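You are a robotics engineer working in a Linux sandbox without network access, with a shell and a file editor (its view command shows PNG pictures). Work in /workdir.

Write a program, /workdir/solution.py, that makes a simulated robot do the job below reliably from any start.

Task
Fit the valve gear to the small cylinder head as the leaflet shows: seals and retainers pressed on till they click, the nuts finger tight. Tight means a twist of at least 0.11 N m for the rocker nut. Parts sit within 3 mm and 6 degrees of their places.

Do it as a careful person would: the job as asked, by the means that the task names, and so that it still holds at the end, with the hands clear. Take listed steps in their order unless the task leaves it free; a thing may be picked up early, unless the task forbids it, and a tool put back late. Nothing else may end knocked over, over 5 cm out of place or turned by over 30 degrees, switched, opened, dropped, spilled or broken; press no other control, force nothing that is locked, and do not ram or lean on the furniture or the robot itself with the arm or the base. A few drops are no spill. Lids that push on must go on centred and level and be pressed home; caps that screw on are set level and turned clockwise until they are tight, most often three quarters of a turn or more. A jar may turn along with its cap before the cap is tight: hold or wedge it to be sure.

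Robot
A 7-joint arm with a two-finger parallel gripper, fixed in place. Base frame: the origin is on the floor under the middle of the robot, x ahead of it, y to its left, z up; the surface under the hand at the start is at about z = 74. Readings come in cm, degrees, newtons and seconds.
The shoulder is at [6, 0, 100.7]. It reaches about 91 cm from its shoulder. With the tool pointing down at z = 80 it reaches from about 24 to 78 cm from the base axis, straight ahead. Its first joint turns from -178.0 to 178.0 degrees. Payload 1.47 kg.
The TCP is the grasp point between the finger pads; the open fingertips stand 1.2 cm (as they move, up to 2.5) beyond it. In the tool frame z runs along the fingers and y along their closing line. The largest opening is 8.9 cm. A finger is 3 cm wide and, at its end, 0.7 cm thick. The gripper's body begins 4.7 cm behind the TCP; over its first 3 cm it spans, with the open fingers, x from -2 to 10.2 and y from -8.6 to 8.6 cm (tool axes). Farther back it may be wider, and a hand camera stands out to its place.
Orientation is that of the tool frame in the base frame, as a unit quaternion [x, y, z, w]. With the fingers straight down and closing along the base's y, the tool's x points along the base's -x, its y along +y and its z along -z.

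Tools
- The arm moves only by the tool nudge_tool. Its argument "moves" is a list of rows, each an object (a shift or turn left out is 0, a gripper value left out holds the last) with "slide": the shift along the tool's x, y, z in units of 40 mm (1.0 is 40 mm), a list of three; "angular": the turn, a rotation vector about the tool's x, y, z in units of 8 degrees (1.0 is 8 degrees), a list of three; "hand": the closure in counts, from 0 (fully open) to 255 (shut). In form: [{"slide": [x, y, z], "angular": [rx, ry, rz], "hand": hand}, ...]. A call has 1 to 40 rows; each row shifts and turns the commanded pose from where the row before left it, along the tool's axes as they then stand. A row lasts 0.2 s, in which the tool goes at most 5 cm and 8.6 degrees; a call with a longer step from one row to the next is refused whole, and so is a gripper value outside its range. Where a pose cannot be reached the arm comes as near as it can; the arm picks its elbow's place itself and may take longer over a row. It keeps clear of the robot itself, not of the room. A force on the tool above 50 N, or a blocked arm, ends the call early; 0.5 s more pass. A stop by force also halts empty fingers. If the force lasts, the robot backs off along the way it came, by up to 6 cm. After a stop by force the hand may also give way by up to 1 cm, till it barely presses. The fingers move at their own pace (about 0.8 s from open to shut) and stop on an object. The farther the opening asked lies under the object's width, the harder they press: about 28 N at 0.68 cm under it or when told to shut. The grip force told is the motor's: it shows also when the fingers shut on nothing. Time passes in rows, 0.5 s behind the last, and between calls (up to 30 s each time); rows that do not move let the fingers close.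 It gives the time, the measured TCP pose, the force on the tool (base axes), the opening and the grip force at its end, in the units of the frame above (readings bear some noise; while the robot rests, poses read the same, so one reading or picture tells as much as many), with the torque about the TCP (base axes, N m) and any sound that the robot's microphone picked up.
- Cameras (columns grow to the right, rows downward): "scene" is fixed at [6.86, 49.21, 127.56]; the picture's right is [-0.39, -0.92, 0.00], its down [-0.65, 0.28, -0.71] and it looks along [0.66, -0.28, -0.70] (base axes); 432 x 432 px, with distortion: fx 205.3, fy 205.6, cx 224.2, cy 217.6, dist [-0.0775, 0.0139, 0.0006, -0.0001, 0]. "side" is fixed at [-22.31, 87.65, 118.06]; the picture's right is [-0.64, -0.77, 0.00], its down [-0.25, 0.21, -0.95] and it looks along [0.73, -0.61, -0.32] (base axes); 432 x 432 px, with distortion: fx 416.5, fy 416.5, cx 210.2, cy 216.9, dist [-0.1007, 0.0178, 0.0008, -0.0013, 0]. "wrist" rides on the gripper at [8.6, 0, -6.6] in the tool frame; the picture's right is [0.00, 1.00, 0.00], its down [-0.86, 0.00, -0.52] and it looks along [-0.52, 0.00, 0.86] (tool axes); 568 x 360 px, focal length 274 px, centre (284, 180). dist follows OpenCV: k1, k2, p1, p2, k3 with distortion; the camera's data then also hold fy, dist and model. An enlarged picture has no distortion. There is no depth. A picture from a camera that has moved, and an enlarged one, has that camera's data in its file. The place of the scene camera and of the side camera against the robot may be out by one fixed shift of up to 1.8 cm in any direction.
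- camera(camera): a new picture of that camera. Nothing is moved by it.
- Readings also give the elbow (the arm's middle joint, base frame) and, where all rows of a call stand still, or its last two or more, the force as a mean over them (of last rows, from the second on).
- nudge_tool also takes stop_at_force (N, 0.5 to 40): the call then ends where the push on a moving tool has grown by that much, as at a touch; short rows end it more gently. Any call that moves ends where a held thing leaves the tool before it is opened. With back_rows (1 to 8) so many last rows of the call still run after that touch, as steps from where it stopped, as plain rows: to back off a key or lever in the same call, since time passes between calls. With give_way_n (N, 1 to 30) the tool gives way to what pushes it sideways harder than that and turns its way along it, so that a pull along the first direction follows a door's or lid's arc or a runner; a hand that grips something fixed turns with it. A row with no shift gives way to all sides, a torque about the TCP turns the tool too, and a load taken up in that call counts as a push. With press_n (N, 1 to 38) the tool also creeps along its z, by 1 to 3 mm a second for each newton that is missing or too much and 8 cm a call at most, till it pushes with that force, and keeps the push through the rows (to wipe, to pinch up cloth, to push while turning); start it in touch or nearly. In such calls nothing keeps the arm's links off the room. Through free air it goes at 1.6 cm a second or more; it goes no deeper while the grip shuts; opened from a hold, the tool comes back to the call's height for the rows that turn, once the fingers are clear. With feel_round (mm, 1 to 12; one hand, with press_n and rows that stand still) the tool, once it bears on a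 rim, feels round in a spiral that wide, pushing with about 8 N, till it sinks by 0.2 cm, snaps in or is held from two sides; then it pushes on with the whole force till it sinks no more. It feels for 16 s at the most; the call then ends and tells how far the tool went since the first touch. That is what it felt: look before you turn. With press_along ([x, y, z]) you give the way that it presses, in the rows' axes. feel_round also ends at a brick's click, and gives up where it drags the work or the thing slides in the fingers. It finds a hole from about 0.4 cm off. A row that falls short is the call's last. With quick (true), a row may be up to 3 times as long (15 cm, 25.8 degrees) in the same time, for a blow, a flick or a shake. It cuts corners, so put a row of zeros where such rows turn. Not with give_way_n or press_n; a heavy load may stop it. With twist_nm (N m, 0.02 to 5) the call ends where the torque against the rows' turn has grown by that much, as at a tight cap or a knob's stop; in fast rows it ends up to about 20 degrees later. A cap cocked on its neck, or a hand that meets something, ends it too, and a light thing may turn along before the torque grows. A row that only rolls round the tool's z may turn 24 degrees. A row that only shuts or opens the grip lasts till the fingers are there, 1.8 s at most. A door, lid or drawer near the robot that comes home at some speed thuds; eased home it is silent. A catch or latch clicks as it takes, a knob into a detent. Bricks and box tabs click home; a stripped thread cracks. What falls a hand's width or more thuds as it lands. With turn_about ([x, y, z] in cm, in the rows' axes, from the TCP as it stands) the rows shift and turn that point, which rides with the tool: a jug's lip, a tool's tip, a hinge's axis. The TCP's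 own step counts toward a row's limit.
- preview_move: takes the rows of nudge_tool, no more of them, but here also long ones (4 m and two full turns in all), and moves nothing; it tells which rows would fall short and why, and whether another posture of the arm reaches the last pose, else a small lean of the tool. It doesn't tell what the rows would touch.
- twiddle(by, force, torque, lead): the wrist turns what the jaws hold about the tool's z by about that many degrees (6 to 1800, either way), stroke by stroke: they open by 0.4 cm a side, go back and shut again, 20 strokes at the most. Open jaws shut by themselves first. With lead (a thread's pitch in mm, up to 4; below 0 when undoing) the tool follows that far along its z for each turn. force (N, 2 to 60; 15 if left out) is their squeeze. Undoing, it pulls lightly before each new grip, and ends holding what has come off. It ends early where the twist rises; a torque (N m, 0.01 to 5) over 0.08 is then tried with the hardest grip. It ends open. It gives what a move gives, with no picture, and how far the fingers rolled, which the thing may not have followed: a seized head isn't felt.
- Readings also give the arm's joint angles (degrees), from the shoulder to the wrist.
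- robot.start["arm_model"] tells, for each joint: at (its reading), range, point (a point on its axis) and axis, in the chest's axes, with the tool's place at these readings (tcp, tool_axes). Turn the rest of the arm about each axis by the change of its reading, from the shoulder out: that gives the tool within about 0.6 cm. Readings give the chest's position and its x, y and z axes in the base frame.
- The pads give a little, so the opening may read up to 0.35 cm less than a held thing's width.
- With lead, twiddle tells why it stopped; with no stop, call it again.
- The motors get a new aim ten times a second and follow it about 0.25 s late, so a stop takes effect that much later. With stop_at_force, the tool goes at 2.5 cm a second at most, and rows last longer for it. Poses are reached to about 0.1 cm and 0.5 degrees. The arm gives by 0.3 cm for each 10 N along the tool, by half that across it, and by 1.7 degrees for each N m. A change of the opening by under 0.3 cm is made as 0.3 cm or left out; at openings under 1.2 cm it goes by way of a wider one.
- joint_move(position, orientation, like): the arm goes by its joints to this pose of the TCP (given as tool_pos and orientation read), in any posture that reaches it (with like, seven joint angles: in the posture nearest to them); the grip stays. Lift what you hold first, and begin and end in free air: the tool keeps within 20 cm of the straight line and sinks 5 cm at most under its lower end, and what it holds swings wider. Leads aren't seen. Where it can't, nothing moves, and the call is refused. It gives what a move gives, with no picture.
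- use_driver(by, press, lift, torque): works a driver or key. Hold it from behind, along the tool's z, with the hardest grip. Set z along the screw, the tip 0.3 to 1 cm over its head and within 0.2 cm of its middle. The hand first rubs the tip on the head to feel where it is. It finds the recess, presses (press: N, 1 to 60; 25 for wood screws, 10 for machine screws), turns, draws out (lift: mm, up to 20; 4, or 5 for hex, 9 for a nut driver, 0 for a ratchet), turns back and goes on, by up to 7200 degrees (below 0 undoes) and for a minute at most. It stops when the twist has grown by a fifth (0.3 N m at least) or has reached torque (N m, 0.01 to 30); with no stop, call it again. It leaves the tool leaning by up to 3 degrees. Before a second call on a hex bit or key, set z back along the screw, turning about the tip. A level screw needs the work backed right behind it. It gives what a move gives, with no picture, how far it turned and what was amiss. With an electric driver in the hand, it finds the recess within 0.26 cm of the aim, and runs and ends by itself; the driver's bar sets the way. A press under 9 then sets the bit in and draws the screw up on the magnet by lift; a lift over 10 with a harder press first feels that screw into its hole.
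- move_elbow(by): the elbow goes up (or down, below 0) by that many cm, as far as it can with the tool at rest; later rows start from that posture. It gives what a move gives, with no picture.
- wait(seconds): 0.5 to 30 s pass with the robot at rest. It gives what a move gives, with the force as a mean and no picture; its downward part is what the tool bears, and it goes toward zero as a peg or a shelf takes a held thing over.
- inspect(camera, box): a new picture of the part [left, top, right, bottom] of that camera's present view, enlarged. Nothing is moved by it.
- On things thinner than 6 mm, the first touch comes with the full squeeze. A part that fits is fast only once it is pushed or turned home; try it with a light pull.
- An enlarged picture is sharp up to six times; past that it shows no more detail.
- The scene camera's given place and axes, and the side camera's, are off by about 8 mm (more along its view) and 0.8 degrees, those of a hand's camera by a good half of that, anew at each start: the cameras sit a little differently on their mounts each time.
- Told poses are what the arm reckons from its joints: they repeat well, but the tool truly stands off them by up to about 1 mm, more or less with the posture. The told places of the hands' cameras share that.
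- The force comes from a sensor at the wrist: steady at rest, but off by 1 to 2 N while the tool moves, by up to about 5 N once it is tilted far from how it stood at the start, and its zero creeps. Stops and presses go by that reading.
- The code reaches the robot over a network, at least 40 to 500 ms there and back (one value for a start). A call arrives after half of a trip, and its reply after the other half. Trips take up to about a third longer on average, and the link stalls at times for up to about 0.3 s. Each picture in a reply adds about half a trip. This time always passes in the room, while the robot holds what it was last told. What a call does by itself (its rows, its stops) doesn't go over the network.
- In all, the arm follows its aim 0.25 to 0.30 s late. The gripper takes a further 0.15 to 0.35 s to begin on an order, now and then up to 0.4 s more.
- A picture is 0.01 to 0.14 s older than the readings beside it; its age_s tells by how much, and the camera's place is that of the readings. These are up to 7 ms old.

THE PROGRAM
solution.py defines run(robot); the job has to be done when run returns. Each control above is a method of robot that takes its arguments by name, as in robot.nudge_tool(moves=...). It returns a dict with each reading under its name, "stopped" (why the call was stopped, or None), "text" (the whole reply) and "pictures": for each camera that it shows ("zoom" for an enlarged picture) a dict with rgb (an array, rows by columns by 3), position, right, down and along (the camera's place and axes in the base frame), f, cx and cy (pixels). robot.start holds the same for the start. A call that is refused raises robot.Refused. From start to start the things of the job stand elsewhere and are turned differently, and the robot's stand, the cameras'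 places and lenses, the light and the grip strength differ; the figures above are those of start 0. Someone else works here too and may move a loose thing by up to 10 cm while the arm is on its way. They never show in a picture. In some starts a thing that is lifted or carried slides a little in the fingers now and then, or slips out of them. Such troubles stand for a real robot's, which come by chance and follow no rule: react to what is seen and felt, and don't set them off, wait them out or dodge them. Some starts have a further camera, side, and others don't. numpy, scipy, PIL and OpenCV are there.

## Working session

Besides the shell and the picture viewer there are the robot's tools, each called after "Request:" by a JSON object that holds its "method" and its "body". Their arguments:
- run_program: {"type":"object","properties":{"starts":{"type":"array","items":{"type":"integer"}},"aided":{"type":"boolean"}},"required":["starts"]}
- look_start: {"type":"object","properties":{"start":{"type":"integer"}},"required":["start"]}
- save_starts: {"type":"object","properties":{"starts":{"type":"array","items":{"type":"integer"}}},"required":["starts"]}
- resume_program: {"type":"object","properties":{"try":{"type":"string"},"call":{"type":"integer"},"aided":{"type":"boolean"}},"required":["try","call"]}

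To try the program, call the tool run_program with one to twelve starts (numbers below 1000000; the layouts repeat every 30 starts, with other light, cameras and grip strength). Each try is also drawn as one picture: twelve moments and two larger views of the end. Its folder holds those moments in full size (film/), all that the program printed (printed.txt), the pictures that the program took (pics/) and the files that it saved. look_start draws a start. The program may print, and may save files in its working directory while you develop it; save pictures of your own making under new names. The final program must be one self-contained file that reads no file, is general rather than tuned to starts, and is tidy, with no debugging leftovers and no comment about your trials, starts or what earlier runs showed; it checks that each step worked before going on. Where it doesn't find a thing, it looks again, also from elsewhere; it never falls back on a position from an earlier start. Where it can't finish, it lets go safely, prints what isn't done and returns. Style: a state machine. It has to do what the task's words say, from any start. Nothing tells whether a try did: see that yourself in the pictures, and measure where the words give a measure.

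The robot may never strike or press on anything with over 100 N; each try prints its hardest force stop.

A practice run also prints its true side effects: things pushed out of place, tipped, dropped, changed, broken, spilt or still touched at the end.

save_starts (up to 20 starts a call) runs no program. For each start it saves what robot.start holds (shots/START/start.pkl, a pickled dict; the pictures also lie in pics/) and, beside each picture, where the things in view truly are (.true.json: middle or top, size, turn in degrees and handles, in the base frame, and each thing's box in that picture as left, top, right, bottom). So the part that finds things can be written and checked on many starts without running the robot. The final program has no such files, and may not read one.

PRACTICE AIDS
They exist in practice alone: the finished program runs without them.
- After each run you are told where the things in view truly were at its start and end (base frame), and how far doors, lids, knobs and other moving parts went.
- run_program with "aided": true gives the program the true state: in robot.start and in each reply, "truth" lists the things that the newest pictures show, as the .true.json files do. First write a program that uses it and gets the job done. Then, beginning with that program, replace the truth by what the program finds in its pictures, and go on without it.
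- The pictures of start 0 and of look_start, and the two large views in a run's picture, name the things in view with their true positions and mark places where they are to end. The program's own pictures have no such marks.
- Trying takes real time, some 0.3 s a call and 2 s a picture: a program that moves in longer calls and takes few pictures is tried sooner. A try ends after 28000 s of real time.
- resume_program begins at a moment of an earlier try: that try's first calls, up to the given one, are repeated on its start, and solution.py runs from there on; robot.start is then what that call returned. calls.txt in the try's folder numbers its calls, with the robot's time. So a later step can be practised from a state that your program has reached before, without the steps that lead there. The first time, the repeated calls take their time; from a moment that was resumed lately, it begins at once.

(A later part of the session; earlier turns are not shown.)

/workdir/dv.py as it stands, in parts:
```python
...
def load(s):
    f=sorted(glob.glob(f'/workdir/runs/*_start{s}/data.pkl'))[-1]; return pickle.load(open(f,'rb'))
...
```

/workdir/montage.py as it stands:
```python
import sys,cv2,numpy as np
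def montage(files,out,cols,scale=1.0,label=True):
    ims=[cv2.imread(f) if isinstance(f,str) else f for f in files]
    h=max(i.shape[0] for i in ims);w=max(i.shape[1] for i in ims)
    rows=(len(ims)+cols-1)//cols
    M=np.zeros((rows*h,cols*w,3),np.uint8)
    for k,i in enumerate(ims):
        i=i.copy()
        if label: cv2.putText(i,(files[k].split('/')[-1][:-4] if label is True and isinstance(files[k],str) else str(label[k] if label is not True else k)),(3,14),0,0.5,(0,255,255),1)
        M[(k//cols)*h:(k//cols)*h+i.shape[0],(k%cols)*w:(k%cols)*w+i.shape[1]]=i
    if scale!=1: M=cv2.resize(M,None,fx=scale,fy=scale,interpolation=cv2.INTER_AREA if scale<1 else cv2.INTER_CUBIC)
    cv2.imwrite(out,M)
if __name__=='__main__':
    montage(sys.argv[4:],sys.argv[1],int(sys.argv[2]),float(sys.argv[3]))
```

```bash
cd /workdir; cat src/collect.py; cat t_head.py t_scene.py dv.py; cat solution.py | tail -60
```

```text
import pickle
def look_pose(P,dist,yaw,tilt,row=180):
    R=hand_axes(yaw,tilt); C=R@CAMERA_MOUNT.R
    d=C@np.array([0,(row-180)/274.4,1]); d/=norm(d)
    return Pose(P-d*dist-R@CAMERA_MOUNT.p,R)
def run(robot):
    arm=Arm(robot); K=arm.model; out={}
    def keep(name,r,c):
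        d=dict(r['pictures'][c]); d['tool']=(arm.pose.p,arm.pose.R); d['width']=arm.width; out[name]=d
    def cam(name): keep(name,robot.camera(camera='wrist'),'wrist')
    def zoom(name,P,half):
        C=arm.pose@CAMERA_MOUNT; q=C.within(P); u,v=q[:2]/q[2]*274.4+[284,180]; h=min(max(274.4*half/q[2],30),180); w=h*568/360
        u=np.clip(u,w,568-w); v=np.clip(v,h,360-h)
        keep(name,robot.inspect(camera='wrist',box=[float(x) for x in (u-w,v-h,u+w,v+h)]),'zoom')
    def go(cands):
        for pose in cands:
            q=K.solve(pose)
            if q is not None:
                ok=arm.swing(pose,q)
                pass
                if ok: return True
        print('none reachable'); return False
    T=robot.start.get('truth') or robot.camera(camera='scene')['truth']
    out['truth']=T
    ret=[t for t in T if 'retainer' in t['name']]; yaw=ret[0]['yaw']+90
    far=max(ret,key=lambda t:np.array(t['centre'])@heading(yaw+90))
    H=Pose.level(*far['centre'][:2],BENCH_Z,yaw); H.p=H.out([5,-36.2,0]); out['guess']=(H.p,yaw)
    az=bearing(arm.pose.p-K.shoulder)
    go([look_pose(np.r_[(K.shoulder+52*heading(az))[:2],74],60,az,28,150)]); cam('over')
    for k,y in enumerate((-30,0,30)):
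        P=H.out([0,y,0]); a=bearing(P-K.shoulder)
        if go([look_pose(P,56,yaw+s*wrap(a-yaw),t,130) for s,t in ((0,27),(0,33),(.5,35),(1,38),(1,45))]):
            cam(f's{k}'); zoom(f's{k}a',H.out([-12,y,0]),15); zoom(f's{k}b',H.out([12,y,0]),15)
    for k,a in enumerate((-120,0,120)):
        P=H.out([0,0,0]); P[2]=103
        if go([Pose(P+d*heading(yaw+a),hand_axes(yaw+a,t)) for d,t in ((3,0),(0,10),(-3,20))]): cam(f'c{k}')
    if go([look_pose(H.out([-5,0,4]),36,yaw,t,80) for t in (48,42,36)]): cam('front'); zoom('ports',H.out([-5.5,0,4]),9)
    L=[t for t in T if 'retainer' not in t['name']]+ret[:1]
    L.sort(key=lambda t:H.within(t['centre'])[1])
    for k,t in enumerate(L):
        P=np.array(t['centre']); a=bearing(P-K.shoulder)
        if go([Pose(P-21*hand_axes(a+d,ti)[:,2]/np.cos(np.radians(ti)),hand_axes(a+d,ti)) for d,ti in ((40*(k%3-1),0),(0,15),(0,30),(0,40))]):
            zoom(f'p{k}',P,5 if 'arm' in t['name'] else 3.5); out[f'p{k}']['part']=t
    pickle.dump(out,open('data.pkl','wb'))
import sys,time,pickle,glob
from dv import *
np.set_printoptions(suppress=True,linewidth=200)
exec(''.join(open(f).read() for f in sorted(glob.glob('/workdir/src/m[0-4]_*.py'))))
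def told(d):
    u,_,v=np.linalg.svd(np.c_[d['right'],d['down'],d['along']]); return Pose(np.array(d['position'],float),u@v)@CAMERA_MOUNT.inverse()
def views(s,err=None):
    D=load(s); err=np.zeros(6) if err is None else err
    pics={k:d for k,d in D.items() if isinstance(d,dict) and 'rgb' in d}
    T={k:told(d) for k,d in pics.items()}
    w=np.mean([T[k].R@turn_between(d['tool'][1],T[k].R) for k,d in pics.items()],0)
    b=np.mean([T[k].p-d['tool'][0] for k,d in pics.items()],0)
    return D,{k:View(d,Pose(T[k].p-b,turn(-w)@T[k].R),d['width'],err) for k,d in pics.items()}
def calibrated(s):
    p,y,err=pickle.load(open('/workdir/cals.pkl','rb'))[s]
    D,Vs=views(s,err.copy()); return D,Vs,Pose.level(*p,y)
if __name__=='__main__':
  cal={}
  for s in STARTS:
    D,Vs=views(s); t0=time.time(); err=Vs['s1'].error
    gp,gy=D['guess']
    ov=Vs['s1']; g2=guess_head(ov,Pose.level(*ov.on_level(ov.size/2,DECK_Z),bearing(ov.tool.p)),47,99)
    vs=[Vs[k] for k in ('s0','s1','s2','s1a','s1b','c0','c1','c2','front','ports') if k in D]
    H2=fit_head(vs,g2,True)
    if H2 is None: print(s,'FAIL',g2); continue
    hs=[find_holes(v,H2) for v in vs]
    res=[(v.project(H2.out(HOLES[n]))-p.reshape(-1,2))/v.scale(H2.p) for v,(n,p) in zip(vs,hs)]
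    print(s,np.round(H2.p,2),round(H2.yaw,1),err.round(2),[len(n) for n,_ in hs],[round(100*norm(r.mean(0))) if len(r) else -1 for r in res],round(time.time()-t0,1))
    cal[s]=(H2.p,H2.yaw,err.copy())
  pickle.dump(cal,open('cals.pkl','wb'))
from t_head import *
def build(s):
    D,Vs,H=calibrated(s); S=Scene(H,Vs['s1']); S.find_furniture([Vs[k] for k in ('s0','s1','s2','over')]); return D,Vs,H,S
def draw(v,S,parts=None):
    im=np.ascontiguousarray(v.rgb[...,::-1]); h=S.hidden(v); im[h]=im[h]//2+np.array([40,0,40],np.uint8)
    for p in (S.parts+list(S.trays.values()) if parts is None else parts):
        c=cv2.convexHull(np.clip(v.project(p.hull),-3000,3000).astype(np.float32)); cv2.polylines(im,[(c*8).astype(np.int32)],True,(255,255,255),1,cv2.LINE_AA,3)
        cv2.putText(im,f"{p.kind.name[:3]} {p.stance.name} {p.misfit:.2f}",tuple(int(a) for a in v.project(p.middle)+[8,0]),0,.35,(0,255,255))
    return im
if __name__=='__main__':
  ims=[]
  for s in STARTS:
    t0=time.time(); D,Vs,H,S=build(s); t1=time.time()
    for k in ('s0a','s0b','s1a','s1b','s2a','s2b'): S.update(Vs[k])
    f=lambda p:(np.r_[S.bench.within(p.frame.p),wrap(p.frame.yaw-H.yaw)].round(1).tolist(),round(p.misfit,2)) if p else None
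    print(s,round(S.front,1),np.round(S.sides,1),[f(t) for t in S.trays.values()],f(S.leaflet),[sum(p.kind is k for p in S.parts) for k in KINDS],round(t1-t0,1),round(time.time()-t1,1),'worst',round(max(p.misfit for p in S.parts),2))
    if s in (0,23,8): ims+=[draw(Vs[k],S) for k in ('over','s0','s2')]
  montage(ims,'v/a.png',3,1,False)
import pickle,glob,sys,numpy as np,cv2
from montage import montage
def load(s):
    f=sorted(glob.glob(f'/workdir/runs/*_start{s}/data.pkl'))[-1]; return pickle.load(open(f,'rb'))
def bgr(d): return np.ascontiguousarray(d['rgb'][...,::-1])
STARTS=[0,2,3,4,7,8,9,10,13,14,15,16,19,21,23,25,27,29]
    @property
    def stopped(self):
        return self.reply.get("stopped") or ""

    def note(self, reply):
        self.reply = reply
        self.heard += " " + str(reply.get("heard") or "")

    def swing(self, pose, joints):
        """Goes to a pose by the joints; False if the robot refuses or is stopped."""
        try:
            self.note(self.robot.joint_move(position=pose.p.tolist(), like=joints.tolist(),
                                            orientation=Rotation.from_matrix(pose.R).as_quat().tolist()))
        except self.robot.Refused:
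            return False
        self.aim = self.pose if self.stopped else pose
        return not self.stopped

    def slide(self, pose, step=4.0, width=None, **options):
        """Goes to a pose in a straight line; False if it is stopped on the way."""
        shift, spin = pose.p - self.aim.p, turn_between(self.aim.R, pose.R)
        count = int(np.clip(np.ceil(max(norm(shift) / step, norm(spin) / 8)), 1, 40))
        rows = [{"slide": ((self.aim.R @ turn(spin * i / count)).T @ shift / count / 4).tolist(),
                 "angular": (spin / count / 8).tolist()} for i in range(count)]
        if width is not None:
            rows[0]["hand"] = self.closure(width)
        self.note(self.robot.nudge_tool(moves=rows, **options))
        self.aim = self.pose if self.stopped else pose
        return not self.stopped

    def rise(self, height, **options):
        return self.slide(self.aim.shifted(height * UP), **options)

    def rest(self, rows, **options):
        """Rows that stand still: to read the force, or to press."""
        self.note(self.robot.nudge_tool(moves=[{"slide": [0, 0, 0]}] * rows, **options))
        if options:
            self.aim = Pose(self.pose.p, self.aim.R)

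    def grip(self, width):
        self.note(self.robot.nudge_tool(moves=[{"hand": self.closure(width)}]))

    @staticmethod
    def closure(width):
        return float(np.clip(255 * (1 - width / OPEN), 0, 255))


def run(robot):
    arm=Arm(robot); K=arm.model; np.set_printoptions(suppress=True,linewidth=200)
    log=open('log.txt','w')
    def P(*a): print(*a,file=log,flush=True)
    def cam():
        d=robot.camera(camera='wrist')['pictures']['wrist']; u,_,v=np.linalg.svd(np.c_[d['right'],d['down'],d['along']]); return Pose(np.array(d['position']),u@v)
    def e(a,b): return np.r_[a.p-b.p,b.R@turn_between(b.R,a.R)].round(2)
    for i,(p,y,t) in enumerate((([50,0,110],0,0),([50,10,110],120,0),([50,-10,110],-120,0),([45,20,120],20,30),([55,5,106],20,30),([60,5,106],0,0))):
        G=Pose(np.array(p,float),hand_axes(y,t))
        if i<4: arm.swing(G,K.solve(G))
        else: arm.slide(G)
        a=arm.pose; c=cam(); arm.note(robot.wait(seconds=1)); b=arm.pose; c2=cam(); arm.note(robot.wait(seconds=1)); b2=arm.pose
        P(i,'end',e(a,G),'wait',e(b,G),e(b2,G)[:3],'cam',e(c@CAMERA_MOUNT.inverse(),G),'mount',b.within(c2.p).round(2),turn_between(b.R@CAMERA_MOUNT.R,c2.R).round(2))
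```

View /workdir/start0/pics/000_scene.png

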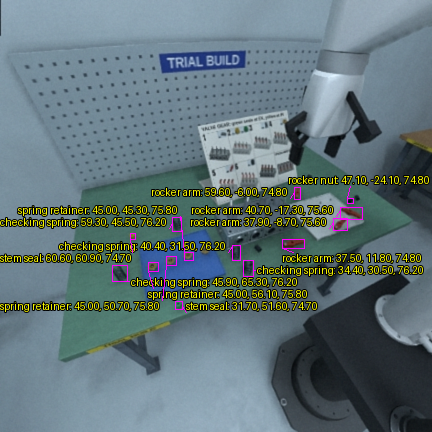

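```bash
cd /workdir && cat exp.py | head -220; ls runs
```

```text
def run(robot):
    arm=Arm(robot); K=arm.model; np.set_printoptions(suppress=True,linewidth=200)
    log=open('log.txt','w')
    def P(*a): print(*a,file=log,flush=True)
    def cam():
        d=robot.camera(camera='wrist')['pictures']['wrist']; u,_,v=np.linalg.svd(np.c_[d['right'],d['down'],d['along']]); return Pose(np.array(d['position']),u@v)
    def e(a,b): return np.r_[a.p-b.p,b.R@turn_between(b.R,a.R)].round(2)
    for i,(p,y,t) in enumerate((([50,0,110],0,0),([50,10,110],120,0),([50,-10,110],-120,0),([45,20,120],20,30),([55,5,106],20,30),([60,5,106],0,0))):
        G=Pose(np.array(p,float),hand_axes(y,t))
        if i<4: arm.swing(G,K.solve(G))
        else: arm.slide(G)
        a=arm.pose; c=cam(); arm.note(robot.wait(seconds=1)); b=arm.pose; c2=cam(); arm.note(robot.wait(seconds=1)); b2=arm.pose
        P(i,'end',e(a,G),'wait',e(b,G),e(b2,G)[:3],'cam',e(c@CAMERA_MOUNT.inverse(),G),'mount',b.within(c2.p).round(2),turn_between(b.R@CAMERA_MOUNT.R,c2.R).round(2))
002_start1
004_start0
005_start0
006_start0
007_start0
008_start0
009_start0
009_start30
010_start0
011_start0
012_start0
013_start0
014_start0
015_start0
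016_start0
017_start0
018_start0
018_start10
018_start13
018_start2
018_start8
018_start9
019_start14
019_start15
019_start16
019_start19
019_start21
019_start23
019_start25
019_start27
019_start29
019_start3
019_start4
019_start7
020_start16
020_start23
```

```bash
cd /workdir && for r in 012 013 014 015 016 017; do echo "== $r"; ls runs/${r}_start0 | tr '\n' ' '; echo; tail -n 14 runs/${r}_start0/printed.txt | cut -c1-330; done
```

```text
== 012
calls.txt film film.png pics printed.txt ret_done.pkl ret_done.png seal_done.pkl seal_done.png solution.py 
to         t116.3 p[47.35, 28.42, 90.76] F[0.0, 0.1, 0.0] T[-0.01, 0.02, -0.01] w1.08 g0.0 {}
   TRUTH spring retainer [47.4, 28.7, 85.1] -91.0 0 [84.7, 85.6]
   TRUTH checking spring [47.4, 28.7, 82.8] 128.0 0 [80.6, 85.0]
jm         t123.5 p[37.65, 12.52, 92.01] F[-0.1, 0.0, 0.1] T[0.0, 0.0, -0.01] w1.08 g0.0 {}
w4.5       t125.2 p[37.66, 12.53, 92.02] F[0.0, -0.1, 0.1] T[0.01, 0.02, -0.02] w4.48 g0.0 {'mean force': [0.03, -0.04, 0.07]}
to         t127.1 p[37.59, 12.6, 76.84] F[0.2, 0.2, 0.1] T[-0.03, 0.03, -0.01] w4.48 g0.1 {}
w0.0       t128.8 p[37.57, 12.55, 76.82] F[0.0, 0.0, 0.1] T[0.01, 0.0, -0.02] w2.16 g27.2 {'mean force': [-0.01, -0.01, 0.01]}
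to         t130.6 p[37.55, 12.57, 91.8] F[0.0, -0.3, -0.7] T[0.03, 0.0, -0.02] w2.16 g28.0 {}
jm         t136.3 p[51.24, 28.71, 92.67] F[-0.1, 0.0, -0.3] T[0.0, 0.0, 0.0] w2.16 g27.5 {}
slide      t140.6 p[51.27, 28.75, 88.61] F[-0.2, 0.1, 0.6] T[-0.01, -0.01, -0.01] w2.16 g28.2 {'stopped': 'stopped in row 17: the force on the tool changed by as much '}
   TRUTH rocker arm [50.5, 28.7, 86.6] -90.0 0 [85.8, 87.4]
w4.0       t142.6 p[51.28, 28.75, 88.6] F[-0.1, 0.0, 0.2] T[0.0, 0.01, -0.01] w3.96 g0.0 {'mean force': [-0.14, -0.04, 0.23]}
to         t143.9 p[51.14, 28.68, 93.65] F[0.1, -0.1, -0.2] T[0.01, 0.01, -0.02] w3.96 g0.0 {}
   TRUTH rocker arm [50.5, 28.7, 86.6] -90.0 0 [85.8, 87.4]
== 013
calls.txt film film.png nut_hand.pkl nut_hand.png nut_place.pkl nut_place.png nut_up.pkl nut_up.png pics printed.txt solution.py 
w3.5       t151.1 p[66.15, -19.95, 90.76] F[-0.2, 0.0, -0.1] T[0.02, -0.08, -0.02] w3.44 g0.1 {'mean force': [-0.27, 0.11, -0.1]}
to         t157.6 p[66.26, -19.89, 76.75] F[-0.1, 0.2, 0.0] T[0.0, -0.05, -0.03] w3.44 g0.0 {}
w0.0       t159.3 p[66.25, -19.87, 76.79] F[-0.2, 0.3, 0.9] T[0.04, -0.1, -0.01] w1.92 g28.2 {'mean force': [-0.23, 0.31, 0.51]}
   TRUTH rocker nut [67.9, -19.3, 74.8] 123.0 90 [74.0, 75.6]
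to         t161.2 p[66.12, -19.9, 84.76] F[-0.7, -0.3, -0.1] T[0.05, -0.09, 0.0] w1.88 g27.9 {}
   TRUTH rocker nut [67.9, -19.3, 82.8] 103.0 90 [82.0, 83.6]
low 74.24491916949569 77.77047773709619
to         t165.6 p[59.58, -18.55, 85.21] F[-0.1, 0.2, -0.4] T[-0.02, 0.02, 0.0] w1.88 g27.7 {}
   TRUTH rocker nut [58.0, -18.9, 83.0] 17.0 170 [81.8, 84.2]
to         t170.2 p[59.6, -18.49, 77.69] F[-0.1, 0.1, -0.4] T[0.0, 0.03, -0.01] w1.88 g27.8 {'stopped': "stopped in row 2: the force on the tool changed by as much as was asked; the commanded pose now lies on the row's line, as far along as the tool got"}
   TRUTH rocker nut [58.0, -18.9, 75.6] 17.0 170 [74.4, 76.8]
w3.5       t172.9 p[59.61, -18.5, 77.73] F[-0.1, 0.1, -0.2] T[0.0, 0.03, 0.0] w3.48 g0.2 {'mean force': [-0.08, 0.08, -0.18]}
to         t174.4 p[59.54, -18.52, 87.72] F[-0.4, 0.0, -0.2] T[0.0, 0.01, 0.0] w3.48 g0.0 {}
jm         t177.6 p[54.96, -18.93, 89.98] F[0.1, 0.1, 0.0] T[0.0, -0.01, -0.02] w3.48 g0.0 {}
== 014
calls.txt film film.png pics printed.txt solution.py 
Traceback (most recent call last):
  File "solution.py", line 92, in run
    t=tr('nut',[58,-19,75],'wrist'); P=t['centre']
  File "solution.py", line 91, in tr
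    t=min(T,key=lambda t:np.linalg.norm(np.array(t['centre'])-near)); print('   TRUTH',t['name'],t['centre'],t['yaw'],t['tilt'],t['foot_top_z']); return t
ValueError: min() iterable argument is empty
== 015
calls.txt film film.png hover.pkl hover.png nut_hand.pkl nut_hand.png on.pkl on.png pics printed.txt solution.py tw0.pkl tw0.png tw1.pkl tw1.png tw2.pkl tw2.png 
orientation: [1.0, -0.016, 0.002, 0.014]
ft_force: [-0.2, 0.2, -0.1]
mean force: [-0.16, 0.05, -0.03]
wrist_torque: [-0.01, -0.03, -0.02]
width: 2.52
gripper_force: 0.0
joint angles: [57.9, 18.1, -27.6, 106.5, 8.0, 58.2, 29.0]
elbow: [15.2, 10.21, 127.12]
chest position: [-0.01, 0.01, 100.7]
chest axes: [[1.0, 0.0, 0.0], [0.0, 1.0, 0.0], [0.0, 0.0, 1.0]]
fingers rolled: 720.0
strokes: 6
   TRUTH rocker nut [51.1, 28.7, 88.4] 28.0 180 [87.4, 89.4]
   TRUTH rocker arm [50.5, 28.7, 86.6] -90.0 0 [85.8, 87.4]
== 016
calls.txt film film.png pics printed.txt solution.py 
time: 451.1
tool_pos: [51.15, 28.69, 90.42]
orientation: [0.99, -0.142, -0.002, 0.007]
ft_force: [-0.2, -0.1, -0.1]
mean force: [-0.04, 0.39, -0.29]
wrist_torque: [0.01, -0.03, -0.02]
width: 2.56
gripper_force: 0.0
joint angles: [50.9, 17.2, -20.2, 106.7, 6.3, 57.9, 44.4]
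elbow: [15.81, 9.2, 127.22]
chest position: [-0.01, 0.01, 100.7]
chest axes: [[1.0, 0.0, 0.0], [0.0, 1.0, 0.0], [0.0, 0.0, 1.0]
   TRUTH rocker nut [51.1, 28.7, 88.4] 1.0 180 [87.4, 89.4]
   TRUTH rocker arm [50.5, 28.8, 86.6] -90.0 0 [85.8, 87.4]
== 017
calls.txt film film.png pics printed.txt solution.py 
mean force: [-1.35, -0.84, 6.13]
wrist_torque: [-0.05, 0.01, 0.0]
width: 2.68
gripper_force: 27.7
joint angles: [36.2, 12.5, -1.4, 117.5, -0.1, 49.7, 34.9]
elbow: [15.32, 6.69, 128.21]
joints
   TRUTH spring retainer [47.4, 28.7, 85.3] -90.0 1 [84.8, 85.8]
still      t89.3 p[47.74, 28.73, 86.26] F[-3.0, -3.9, 16.9] T[-0.05, 0.06, 0.0] w2.68 g27.4 {'mean force': [-3.86, -4.01, 15.07]}
still      t91.7 p[47.98, 28.71, 83.89] F[-3.1, -5.7, 23.9] T[0.0, 0.1, 0.02] w2.6 g27.9 {'mean force': [-2.4, -4.93, 19.79], 'heard': 'snap'}
   TRUTH spring retainer [47.4, 28.7, 85.1] -90.0 0 [84.7, 85.6]
w4.0       t94.2 p[48.03, 28.8, 83.9] F[0.0, 0.2, 0.1] T[-0.03, 0.01, 0.0] w4.0 g0.0 {'mean force': [-0.08, 0.04, 0.23]}
to         t96.3 p[47.62, 28.78, 90.25] F[-0.1, 0.1, 0.0] T[-0.02, -0.02, 0.0] w4.0 g0.0 {}
   TRUTH spring retainer [47.4, 28.7, 85.1] -90.0 0 [84.7, 85.6]
```

```bash
cd /workdir && tail -n 25 runs/014_start0/calls.txt | cut -c1-260; python3 - <<'E'
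import pickle
d=pickle.load(open('shots/0/start.pkl','rb'))
print(d.keys()); print({k:{a:b for a,b in v.items() if a!='rgb'} for k,v in d['pictures'].items()})
E
cat devlib.py | head -80
```

```text
77 130.6 s nudge_tool
78 136.3 s joint_move
79 140.6 s nudge_tool
80 141.0 s camera
81 142.6 s nudge_tool
82 143.9 s nudge_tool
83 145.4 s nudge_tool
84 148.8 s joint_move
85 151.1 s nudge_tool
86 157.6 s nudge_tool
87 159.3 s nudge_tool
88 159.6 s camera
89 161.2 s nudge_tool
90 161.5 s camera
91 162.1 s inspect
92 165.6 s nudge_tool
93 165.9 s camera
94 170.2 s nudge_tool
95 170.6 s camera
96 171.1 s inspect
97 172.9 s nudge_tool
98 174.4 s nudge_tool
99 174.7 s camera
100 177.6 s joint_move
101 177.9 s camera
dict_keys(['stopped', 'text', 'time', 'tool_pos', 'orientation', 'ft_force', 'wrist_torque', 'width', 'gripper_force', 'joint angles', 'elbow', 'chest position', 'chest axes', 'pictures', 'arm_model'])
{'scene': {'position': array([  6.86,  49.21, 127.56]), 'right': array([-0.3931, -0.9195,  0.    ]), 'down': array([-0.6453,  0.2759, -0.7124]), 'along': array([ 0.655 , -0.2801, -0.7018]), 'f': 205.3, 'cx': 224.2, 'cy': 217.6, 'fy': 205.6, 'dist': array([-0.0775,  0.0139,  0.0006, -0.0001,  0.    ]), 'model': 'radial', 'age_s': 0.029}, 'wrist': {'position': array([ 28.34,  16.55, 114.47]), 'right': array([-6.e-04,  1.e+00,  5.e-04]), 'down': array([8.553e-01, 2.000e-04, 5.182e-01]), 'along': array([ 5.182e-01,  8.000e-04, -8.553e-01]), 'f': 274.4, 'cx': 284.0, 'cy': 180.0, 'age_s': 0.025}, 'side': {'position': array([-22.31,  87.65, 118.06]), 'right': array([-0.6399, -0.7685,  0.    ]), 'down': array([-0.2467,  0.2054, -0.9471]), 'along': array([ 0.7278, -0.606 , -0.321 ]), 'f': 416.5, 'cx': 210.2, 'cy': 216.9, 'fy': 416.5, 'dist': array([-0.1007,  0.0178,  0.0008, -0.0013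,  0.    ]), 'model': 'radial', 'age_s': 0.04}}
import numpy as np, cv2, time, json, pickle
from scipy.spatial.transform import Rotation as Rot
def pose(r):
    return np.array(r['tool_pos'],float), Rot.from_quat(r['orientation']).as_matrix()
def down(yaw,pitch=0):
    # tool z down; camera side (tool +x) points along yaw+180
    R0=np.array([[-1,0,0],[0,1,0],[0,0,-1.]])
    return Rot.from_euler('z',yaw,degrees=True).as_matrix()@R0@Rot.from_euler('y',pitch,degrees=True).as_matrix()
def rows_to(p0,R0,p1,R1,step=4.0,astep=8.0):
    rv=Rot.from_matrix(R0.T@R1).as_rotvec()
    n=int(max(1,np.ceil(np.linalg.norm(p1-p0)/step),np.ceil(np.degrees(np.linalg.norm(rv))/astep)))
    rows=[];R=R0
    for i in range(n):
        rows.append({'slide':list(R.T@(p1-p0)/n/4.0),'angular':list(np.degrees(rv)/n/8.0)})
        R=R@Rot.from_rotvec(rv/n).as_matrix()
    return rows
class Dev:
    def __init__(s,robot):
        s.r=robot; s.last=robot.start; s.n=0
    def nudge(s,rows,**k):
        for i in range(0,len(rows),40):
            s.last=s.r.nudge_tool(moves=rows[i:i+40],**k)
            if s.last['stopped']: print('STOPPED',s.last['stopped']); break
        return s.last
    def go(s,p,R=None,step=4.0,astep=8.0,**k):
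        p0,R0=pose(s.last)
        if R is None: R=R0
        r=s.nudge(rows_to(p0,R0,np.array(p,float),R,step,astep),**k)
        p1,R1=pose(r)
        print('go',np.round(p,2),'err',np.round(p1-p,2),np.round(np.degrees(Rot.from_matrix(R1@R.T).as_rotvec()),2),'F',r['ft_force'],'w',r['width'],'t',r['time'])
        return r
    def hand(s,h):
        r=s.nudge([{'hand':h}]); print('hand',h,r['width'],r['gripper_force'],r['ft_force']); return r
    def cam(s,name,c='wrist'):
        r=s.r.camera(camera=c); s.save(name,r,c); return r
    def save(s,name,r,c):
        cv2.imwrite(name+'.png',r['pictures'][c]['rgb'][...,::-1])
        d=dict(r['pictures'][c]); d['tool']=pose(s.last); d['truth']=r.get('truth'); d['width']=s.last['width']
        pickle.dump(d,open(name+'.pkl','wb'))
    def zoom(s,name,box,c='wrist'):
        r=s.r.inspect(camera=c,box=[float(b) for b in box]); s.save(name,r,'zoom'); return r
    def zoom_at(s,name,P,half,c='wrist'):
        if not hasattr(s,'pics'): s.pics={k:s.r.start['pictures'].get(k) for k in ('wrist','side','scene')}
        if s.pics[c] is None: s.pics[c]=s.r.camera(camera=c)['pictures'][c]
        if c=='wrist':
            p,R=pose(s.last)
            o=p+R@np.array([8.57,0,-6.71]); ri=R@np.array([0,1.,0]); dn=R@np.array([-.8553,0,-.5182]); al=R@np.array([-.5182,0,.8553]); f=274.4; cx,cy=284,180; asp=568/360
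        else:
            q=s.pics[c]; o,ri,dn,al,f,cx,cy=[q[k] for k in('position','right','down','along','f','cx','cy')]; asp=1
        d=np.array(P)-o; z=d@al; u=cx+f*(d@ri)/z; v=cy+f*(d@dn)/z; h=f*half/z
        W,H=(568,360) if c=='wrist' else (432,432)
        return s.zoom(name,[max(0,u-h*asp),max(0,v-h),min(W,u+h*asp),min(H,v+h)],c)
    def lookat(s,P,dist,yaw,pitch=0,up=0.0):
        R=down(yaw,pitch)
        al=R@np.array([-.5182,0,.8553]); dn=R@np.array([-.8553,0,-.5182])
        d=al-up*dn; d/=np.linalg.norm(d)
        o=np.array(P)-d*dist
        return s.go(o-R@np.array([8.57,0,-6.71]),R)
class Dev2(Dev):
    def __init__(s,robot):
        Dev.__init__(s,robot); s.aim=pose(robot.start)
    def show(s,tag):
        r=s.last; p,R=pose(r)
        extra={k:v for k,v in r.items() if k not in ('text','time','tool_pos','orientation','ft_force','wrist_torque','width','gripper_force','joint angles','elbow',"joints allow a turn about the tool's z of",'chest position','chest axes','truth','pictures') and v is not None and not k.startswith('stopped in')}
        if extra.get('stopped'): extra['stopped']=extra['stopped'][:getattr(s,'L',60)]
        print(f"{tag:10s} t{r['time']} p{r['tool_pos']} F{r['ft_force']} T{r['wrist_torque']} w{r['width']} g{r['gripper_force']}",extra)
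    def jm(s,p,R):
        p=np.array(p,float); az=np.degrees(np.arctan2(p[1],p[0]-6)); yaw=np.degrees(np.arctan2(-R[0,1],R[1,1])); j7=(az-yaw)%360-180
        s.last=s.r.joint_move(position=list(p),orientation=list(Rot.from_matrix(R).as_quat()),like=[az,0,0,90,0,90,j7]); s.aim=(p,R); s.show('jm')
    def to(s,p,R=None,step=4.0,astep=8.0,tag='to',**k):
        p0,R0=s.aim; p=np.array(p,float)
        if R is None: R=R0
        s.last=s.r.nudge_tool(moves=rows_to(p0,R0,p,R,step,astep),**k)
        s.aim=(p,R) if not s.last['stopped'] and 'press_n' not in k else pose(s.last)
        s.show(tag); return s.last
    def dz(s,dz,**k): return s.to(s.aim[0]+[0,0,dz],**k)
    def still(s,n,tag='still',**k):
        s.last=s.r.nudge_tool(moves=[{'slide':[0,0,0]}]*n,**k); s.aim=pose(s.last); s.show(tag)
    def w(s,w):
        s.last=s.r.nudge_tool(moves=[{'hand':float(np.clip(255*(1-w/8.88),0,255))}]); s.show('w%.1f'%w)
```

```bash
cd /workdir && for r in 012 015 016 017; do echo "== $r"; grep -n "^def run" runs/${r}_start0/solution.py; sed -n '/^def run/,$p' runs/${r}_start0/solution.py | cut -c1-220; done; grep -v "^joint\|^elbow\|^chest\|^orient\|^wrist_t\|^ft_\|^gripper" runs/015_start0/printed.txt | cut -c1-250 | head -60
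```

```text
== 012
86:def run(robot):
def run(robot):
    d=Dev2(robot)
    H=np.array([50.06,19.90,80.71]); S=H+[-2.64,8.82,0]; U=H+[1.17,8.82,0]
    R=down(0)
    def pick(P,tipz,w,R,name):
        d.jm([P[0],P[1],92],R); d.w(w)
        d.to([P[0],P[1],tipz+2.5]); d.w(0); d.dz(15)
    d.jm(S+[0,0,12],R)
    d.w(0.85); d.to(S+[0,0,2.4+2.5+0.3],stop_at_force=5)
    d.dz(-1,stop_at_force=3)
    for f in (10,20,25,30,35): d.still(8,tag='press%d'%f,press_n=f)
    d.tr('seal',S); d.w(1.6); d.to(S+[0,0,12]); d.tr('seal',S); d.zoom_at('seal_done',S+[0,0,2],3,'side')
    pick([34.4,30.5],76.0,4.5,down(0),'spring')
    d.jm(S+[0,0,14],R); d.to(S+[0,0,4],step=0.5,stop_at_force=4,tag='slide')
    d.w(4); d.to(S+[0,0,12]); d.tr('spring',S)
    pick([45.0,45.3],75.5,4.5,down(0),'ret')
    d.jm(S+[0,0,12],R); d.to(S+[0,0,7],step=0.3,stop_at_force=6,tag='slide'); d.tr('retainer',S)
    d.w(4); d.dz(2); d.w(1.2); d.to(S+[0,0,5+2.5+.3],stop_at_force=5); d.tr('retainer',S)
    d.dz(-1,stop_at_force=3)
    for f in (10,20,25,30,35): d.still(8,tag='press%d'%f,press_n=f)
    d.tr('retainer',S); d.to(S+[0,0,12]); d.tr('retainer',S); d.tr('spring',S); d.zoom_at('ret_done',S+[0,0,3],4,'side')
    P=np.array([37.5,11.8])+0.72*np.array([np.cos(np.radians(82)),np.sin(np.radians(82))])
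    pick(P,74.3,4.5,down(82),'rock')
    d.jm(U+[0,0,12],R); d.to(U+[0,0,7],step=0.3,stop_at_force=6,tag='slide'); d.tr('arm',U)
    d.w(4); d.to(U+[0,0,13]); d.tr('arm',U)
== 015
86:def run(robot):
def run(robot):
    d=Dev2(robot); d.L=200
    H=np.array([50.06,19.90,80.71]); U=H+[1.17,8.82,0]
    def tr(name,near,c='side'):
        T=[t for t in robot.camera(camera=c)['truth'] if name in t['name']]
        if not T: print('no truth'); return
        t=min(T,key=lambda t:np.linalg.norm(np.array(t['centre'])-near)); print('   TRUTH',t['name'],t['centre'],t['yaw'],t['tilt'],t['foot_top_z']); return t
    P=[58.19, -19.13, 76.0]
    d.jm([P[0],P[1],88],down(169)); d.to([P[0],P[1],74.5+2.5]); d.w(0); d.dz(18); d.zoom('nut_hand',[200,180,368,290])
    d.jm(U+[0,0,13],down(180)); d.cam('hover')
    d.to(U+[0,0,7.8+3+.4]); d.dz(-1.5,step=0.2,stop_at_force=4); tr('nut',U); d.zoom_at('on',U+[0,0,7],3,'side')
    d.still(4,press_n=3)
    for i in range(3):
        d.last=robot.twiddle(by=720,force=15,torque=0.15,lead=1.5); d.aim=pose(d.last); d.show('twiddle'); print(d.last['text'][-420:]); tr('nut',U); tr('arm',U); d.zoom_at('tw%d'%i,U+[0,0,7],3,'side')
== 016
86:def run(robot):
def run(robot):
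    d=Dev2(robot); d.L=300
    H=np.array([50.06,19.90,80.71]); U=H+[1.17,8.82,0]
    def tr(name,near,c='side'):
        T=[t for t in robot.camera(camera=c)['truth'] if name in t['name']]
        if not T: print('no truth'); return
        t=min(T,key=lambda t:np.linalg.norm(np.array(t['centre'])-near)); print('   TRUTH',t['name'],t['centre'],t['yaw'],t['tilt'],t['foot_top_z']); return t
    for tq in (0.15,0.15,0.25,0.5):
        d.last=robot.twiddle(by=720,force=15,torque=tq,lead=1.25); d.aim=pose(d.last); d.show('twiddle'); print(d.last['text'][:400]); tr('nut',U); tr('arm',U)
== 017
86:def run(robot):
def run(robot):
    d=Dev2(robot); d.L=200
    H=np.array([50.06,19.90,80.71]); V=H+[-2.64,8.82,0]
    def tr(name,near,c='side'):
        T=[t for t in robot.camera(camera=c)['truth'] if name in t['name']]
        if not T: print('no truth'); return
        t=min(T,key=lambda t:np.linalg.norm(np.array(t['centre'])-near)); print('   TRUTH',t['name'],t['centre'],t['yaw'],t['tilt'],t['foot_top_z']); return t
    d.aim=(np.array([47.56,28.82,87.0]),down(0))
    d.to([V[0],V[1],86.5],step=.3)
    d.to([V[0],V[1],84.9],step=.5)
    d.dz(-1.0,step=.2,stop_at_force=6)
    d.still(8,press_n=15); d.still(8,press_n=24);d.still(8,press_n=30);d.still(8,press_n=36)
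    tr('seal',V)
    d.dz(2.5,step=.2,stop_at_force=6)
    d.dz(.6,step=.1,stop_at_force=6)
    tr('seal',V)
    d.w(3); d.dz(8)
    d.jm([34.4,30.5,92],down(0)); d.w(4.5); d.to([34.4,30.5,78.5]); d.w(0); d.dz(15)
    d.jm([V[0],V[1],94.7],down(180)); d.to([V[0],V[1],85.6],step=1); d.w(4); d.dz(8)
    d.jm([45,45.3,92],down(180)); d.to([45,45.3,78.0]); d.w(0); d.dz(15)
    d.jm([V[0]+.2,V[1]+.1,92],down(180)); d.dz(-4,step=.25,stop_at_force=5); tr('retainer',V)
    d.still(10,press_n=10,feel_round=3); print(d.last['text'][:300]); tr('retainer',V)
    d.still(8,press_n=24);d.still(8,press_n=32); tr('retainer',V)
    d.w(4); d.dz(8); tr('retainer',V)
jm         t179.3 p[58.25, -19.13, 88.05] F[-0.3, -0.2, 0.3] T[0.02, -0.03, -0.02] w3.48 g0.0 {}
to         t181.5 p[58.32, -19.05, 77.11] F[-0.1, -0.2, 0.1] T[0.04, 0.0, -0.02] w3.48 g0.0 {}
w0.0       t184.4 p[58.2, -19.11, 77.08] F[0.6, 0.3, 2.1] T[0.04, -0.01, -0.02] w1.6 g28.6 {'mean force': [-0.01, -0.14, 0.33]}
to         t186.3 p[58.15, -19.09, 94.93] F[0.0, 0.2, -0.6] T[-0.02, 0.0, -0.01] w1.6 g27.5 {}
jm         t188.8 p[51.21, 28.79, 93.79] F[-0.2, 0.0, -0.1] T[-0.02, -0.02, -0.02] w1.6 g27.8 {}
to         t190.3 p[51.28, 28.68, 91.95] F[-0.2, -0.1, 0.2] T[0.02, -0.02, -0.01] w1.6 g28.3 {}
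to         t192.2 p[51.26, 28.72, 91.22] F[0.6, 0.1, 0.5] T[-0.02, 0.05, -0.02] w1.6 g27.9 {'stopped': "stopped in row 5: the force on the tool changed by as much as was asked; the commanded pose now lies on the row's line, as far along as the tool g
   TRUTH rocker nut [51.1, 28.7, 89.2] 30.0 180 [88.1, 90.2]
still      t195.6 p[51.26, 28.72, 91.22] F[-1.3, -0.8, 3.7] T[-0.06, 0.1, -0.03] w1.6 g28.0 {'mean force': [-0.92, -0.56, 2.9]}
twiddle    t246.0 p[51.14, 28.72, 90.98] F[-0.2, 0.1, -0.1] T[-0.01, -0.03, -0.02] w2.52 g0.1 {'mean force': [-0.31, 0.04, -0.06], 'fingers rolled': 720.0, 'strokes': 6}
ool_pos: [51.14, 28.72, 90.98]
mean force: [-0.31, 0.04, -0.06]
width: 2.52
fingers rolled: 720.0
strokes: 6
   TRUTH rocker nut [51.1, 28.7, 88.9] 29.0 180 [87.9, 89.9]
   TRUTH rocker arm [50.4, 28.7, 86.6] -90.0 0 [85.8, 87.4]
twiddle    t298.2 p[51.14, 28.73, 90.78] F[-0.1, 0.0, 0.0] T[0.01, -0.01, -0.01] w2.52 g0.1 {'mean force': [-0.07, -0.09, 0.01], 'fingers rolled': 720.0, 'strokes': 6}

tool_pos: [51.14, 28.73, 90.78]
mean force: [-0.07, -0.09, 0.01]
width: 2.52
fingers rolled: 720.0
strokes: 6
   TRUTH rocker nut [51.1, 28.7, 88.6] 29.0 180 [87.6, 89.6]
   TRUTH rocker arm [50.5, 28.7, 86.6] -90.0 0 [85.8, 87.4]
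twiddle    t352.9 p[51.16, 28.78, 90.54] F[-0.2, 0.2, -0.1] T[-0.01, -0.03, -0.02] w2.52 g0.0 {'mean force': [-0.16, 0.05, -0.03], 'fingers rolled': 720.0, 'strokes': 6}
ool_pos: [51.16, 28.78, 90.54]
mean force: [-0.16, 0.05, -0.03]
width: 2.52
fingers rolled: 720.0
strokes: 6
   TRUTH rocker nut [51.1, 28.7, 88.4] 28.0 180 [87.4, 89.4]
   TRUTH rocker arm [50.5, 28.7, 86.6] -90.0 0 [85.8, 87.4]
```

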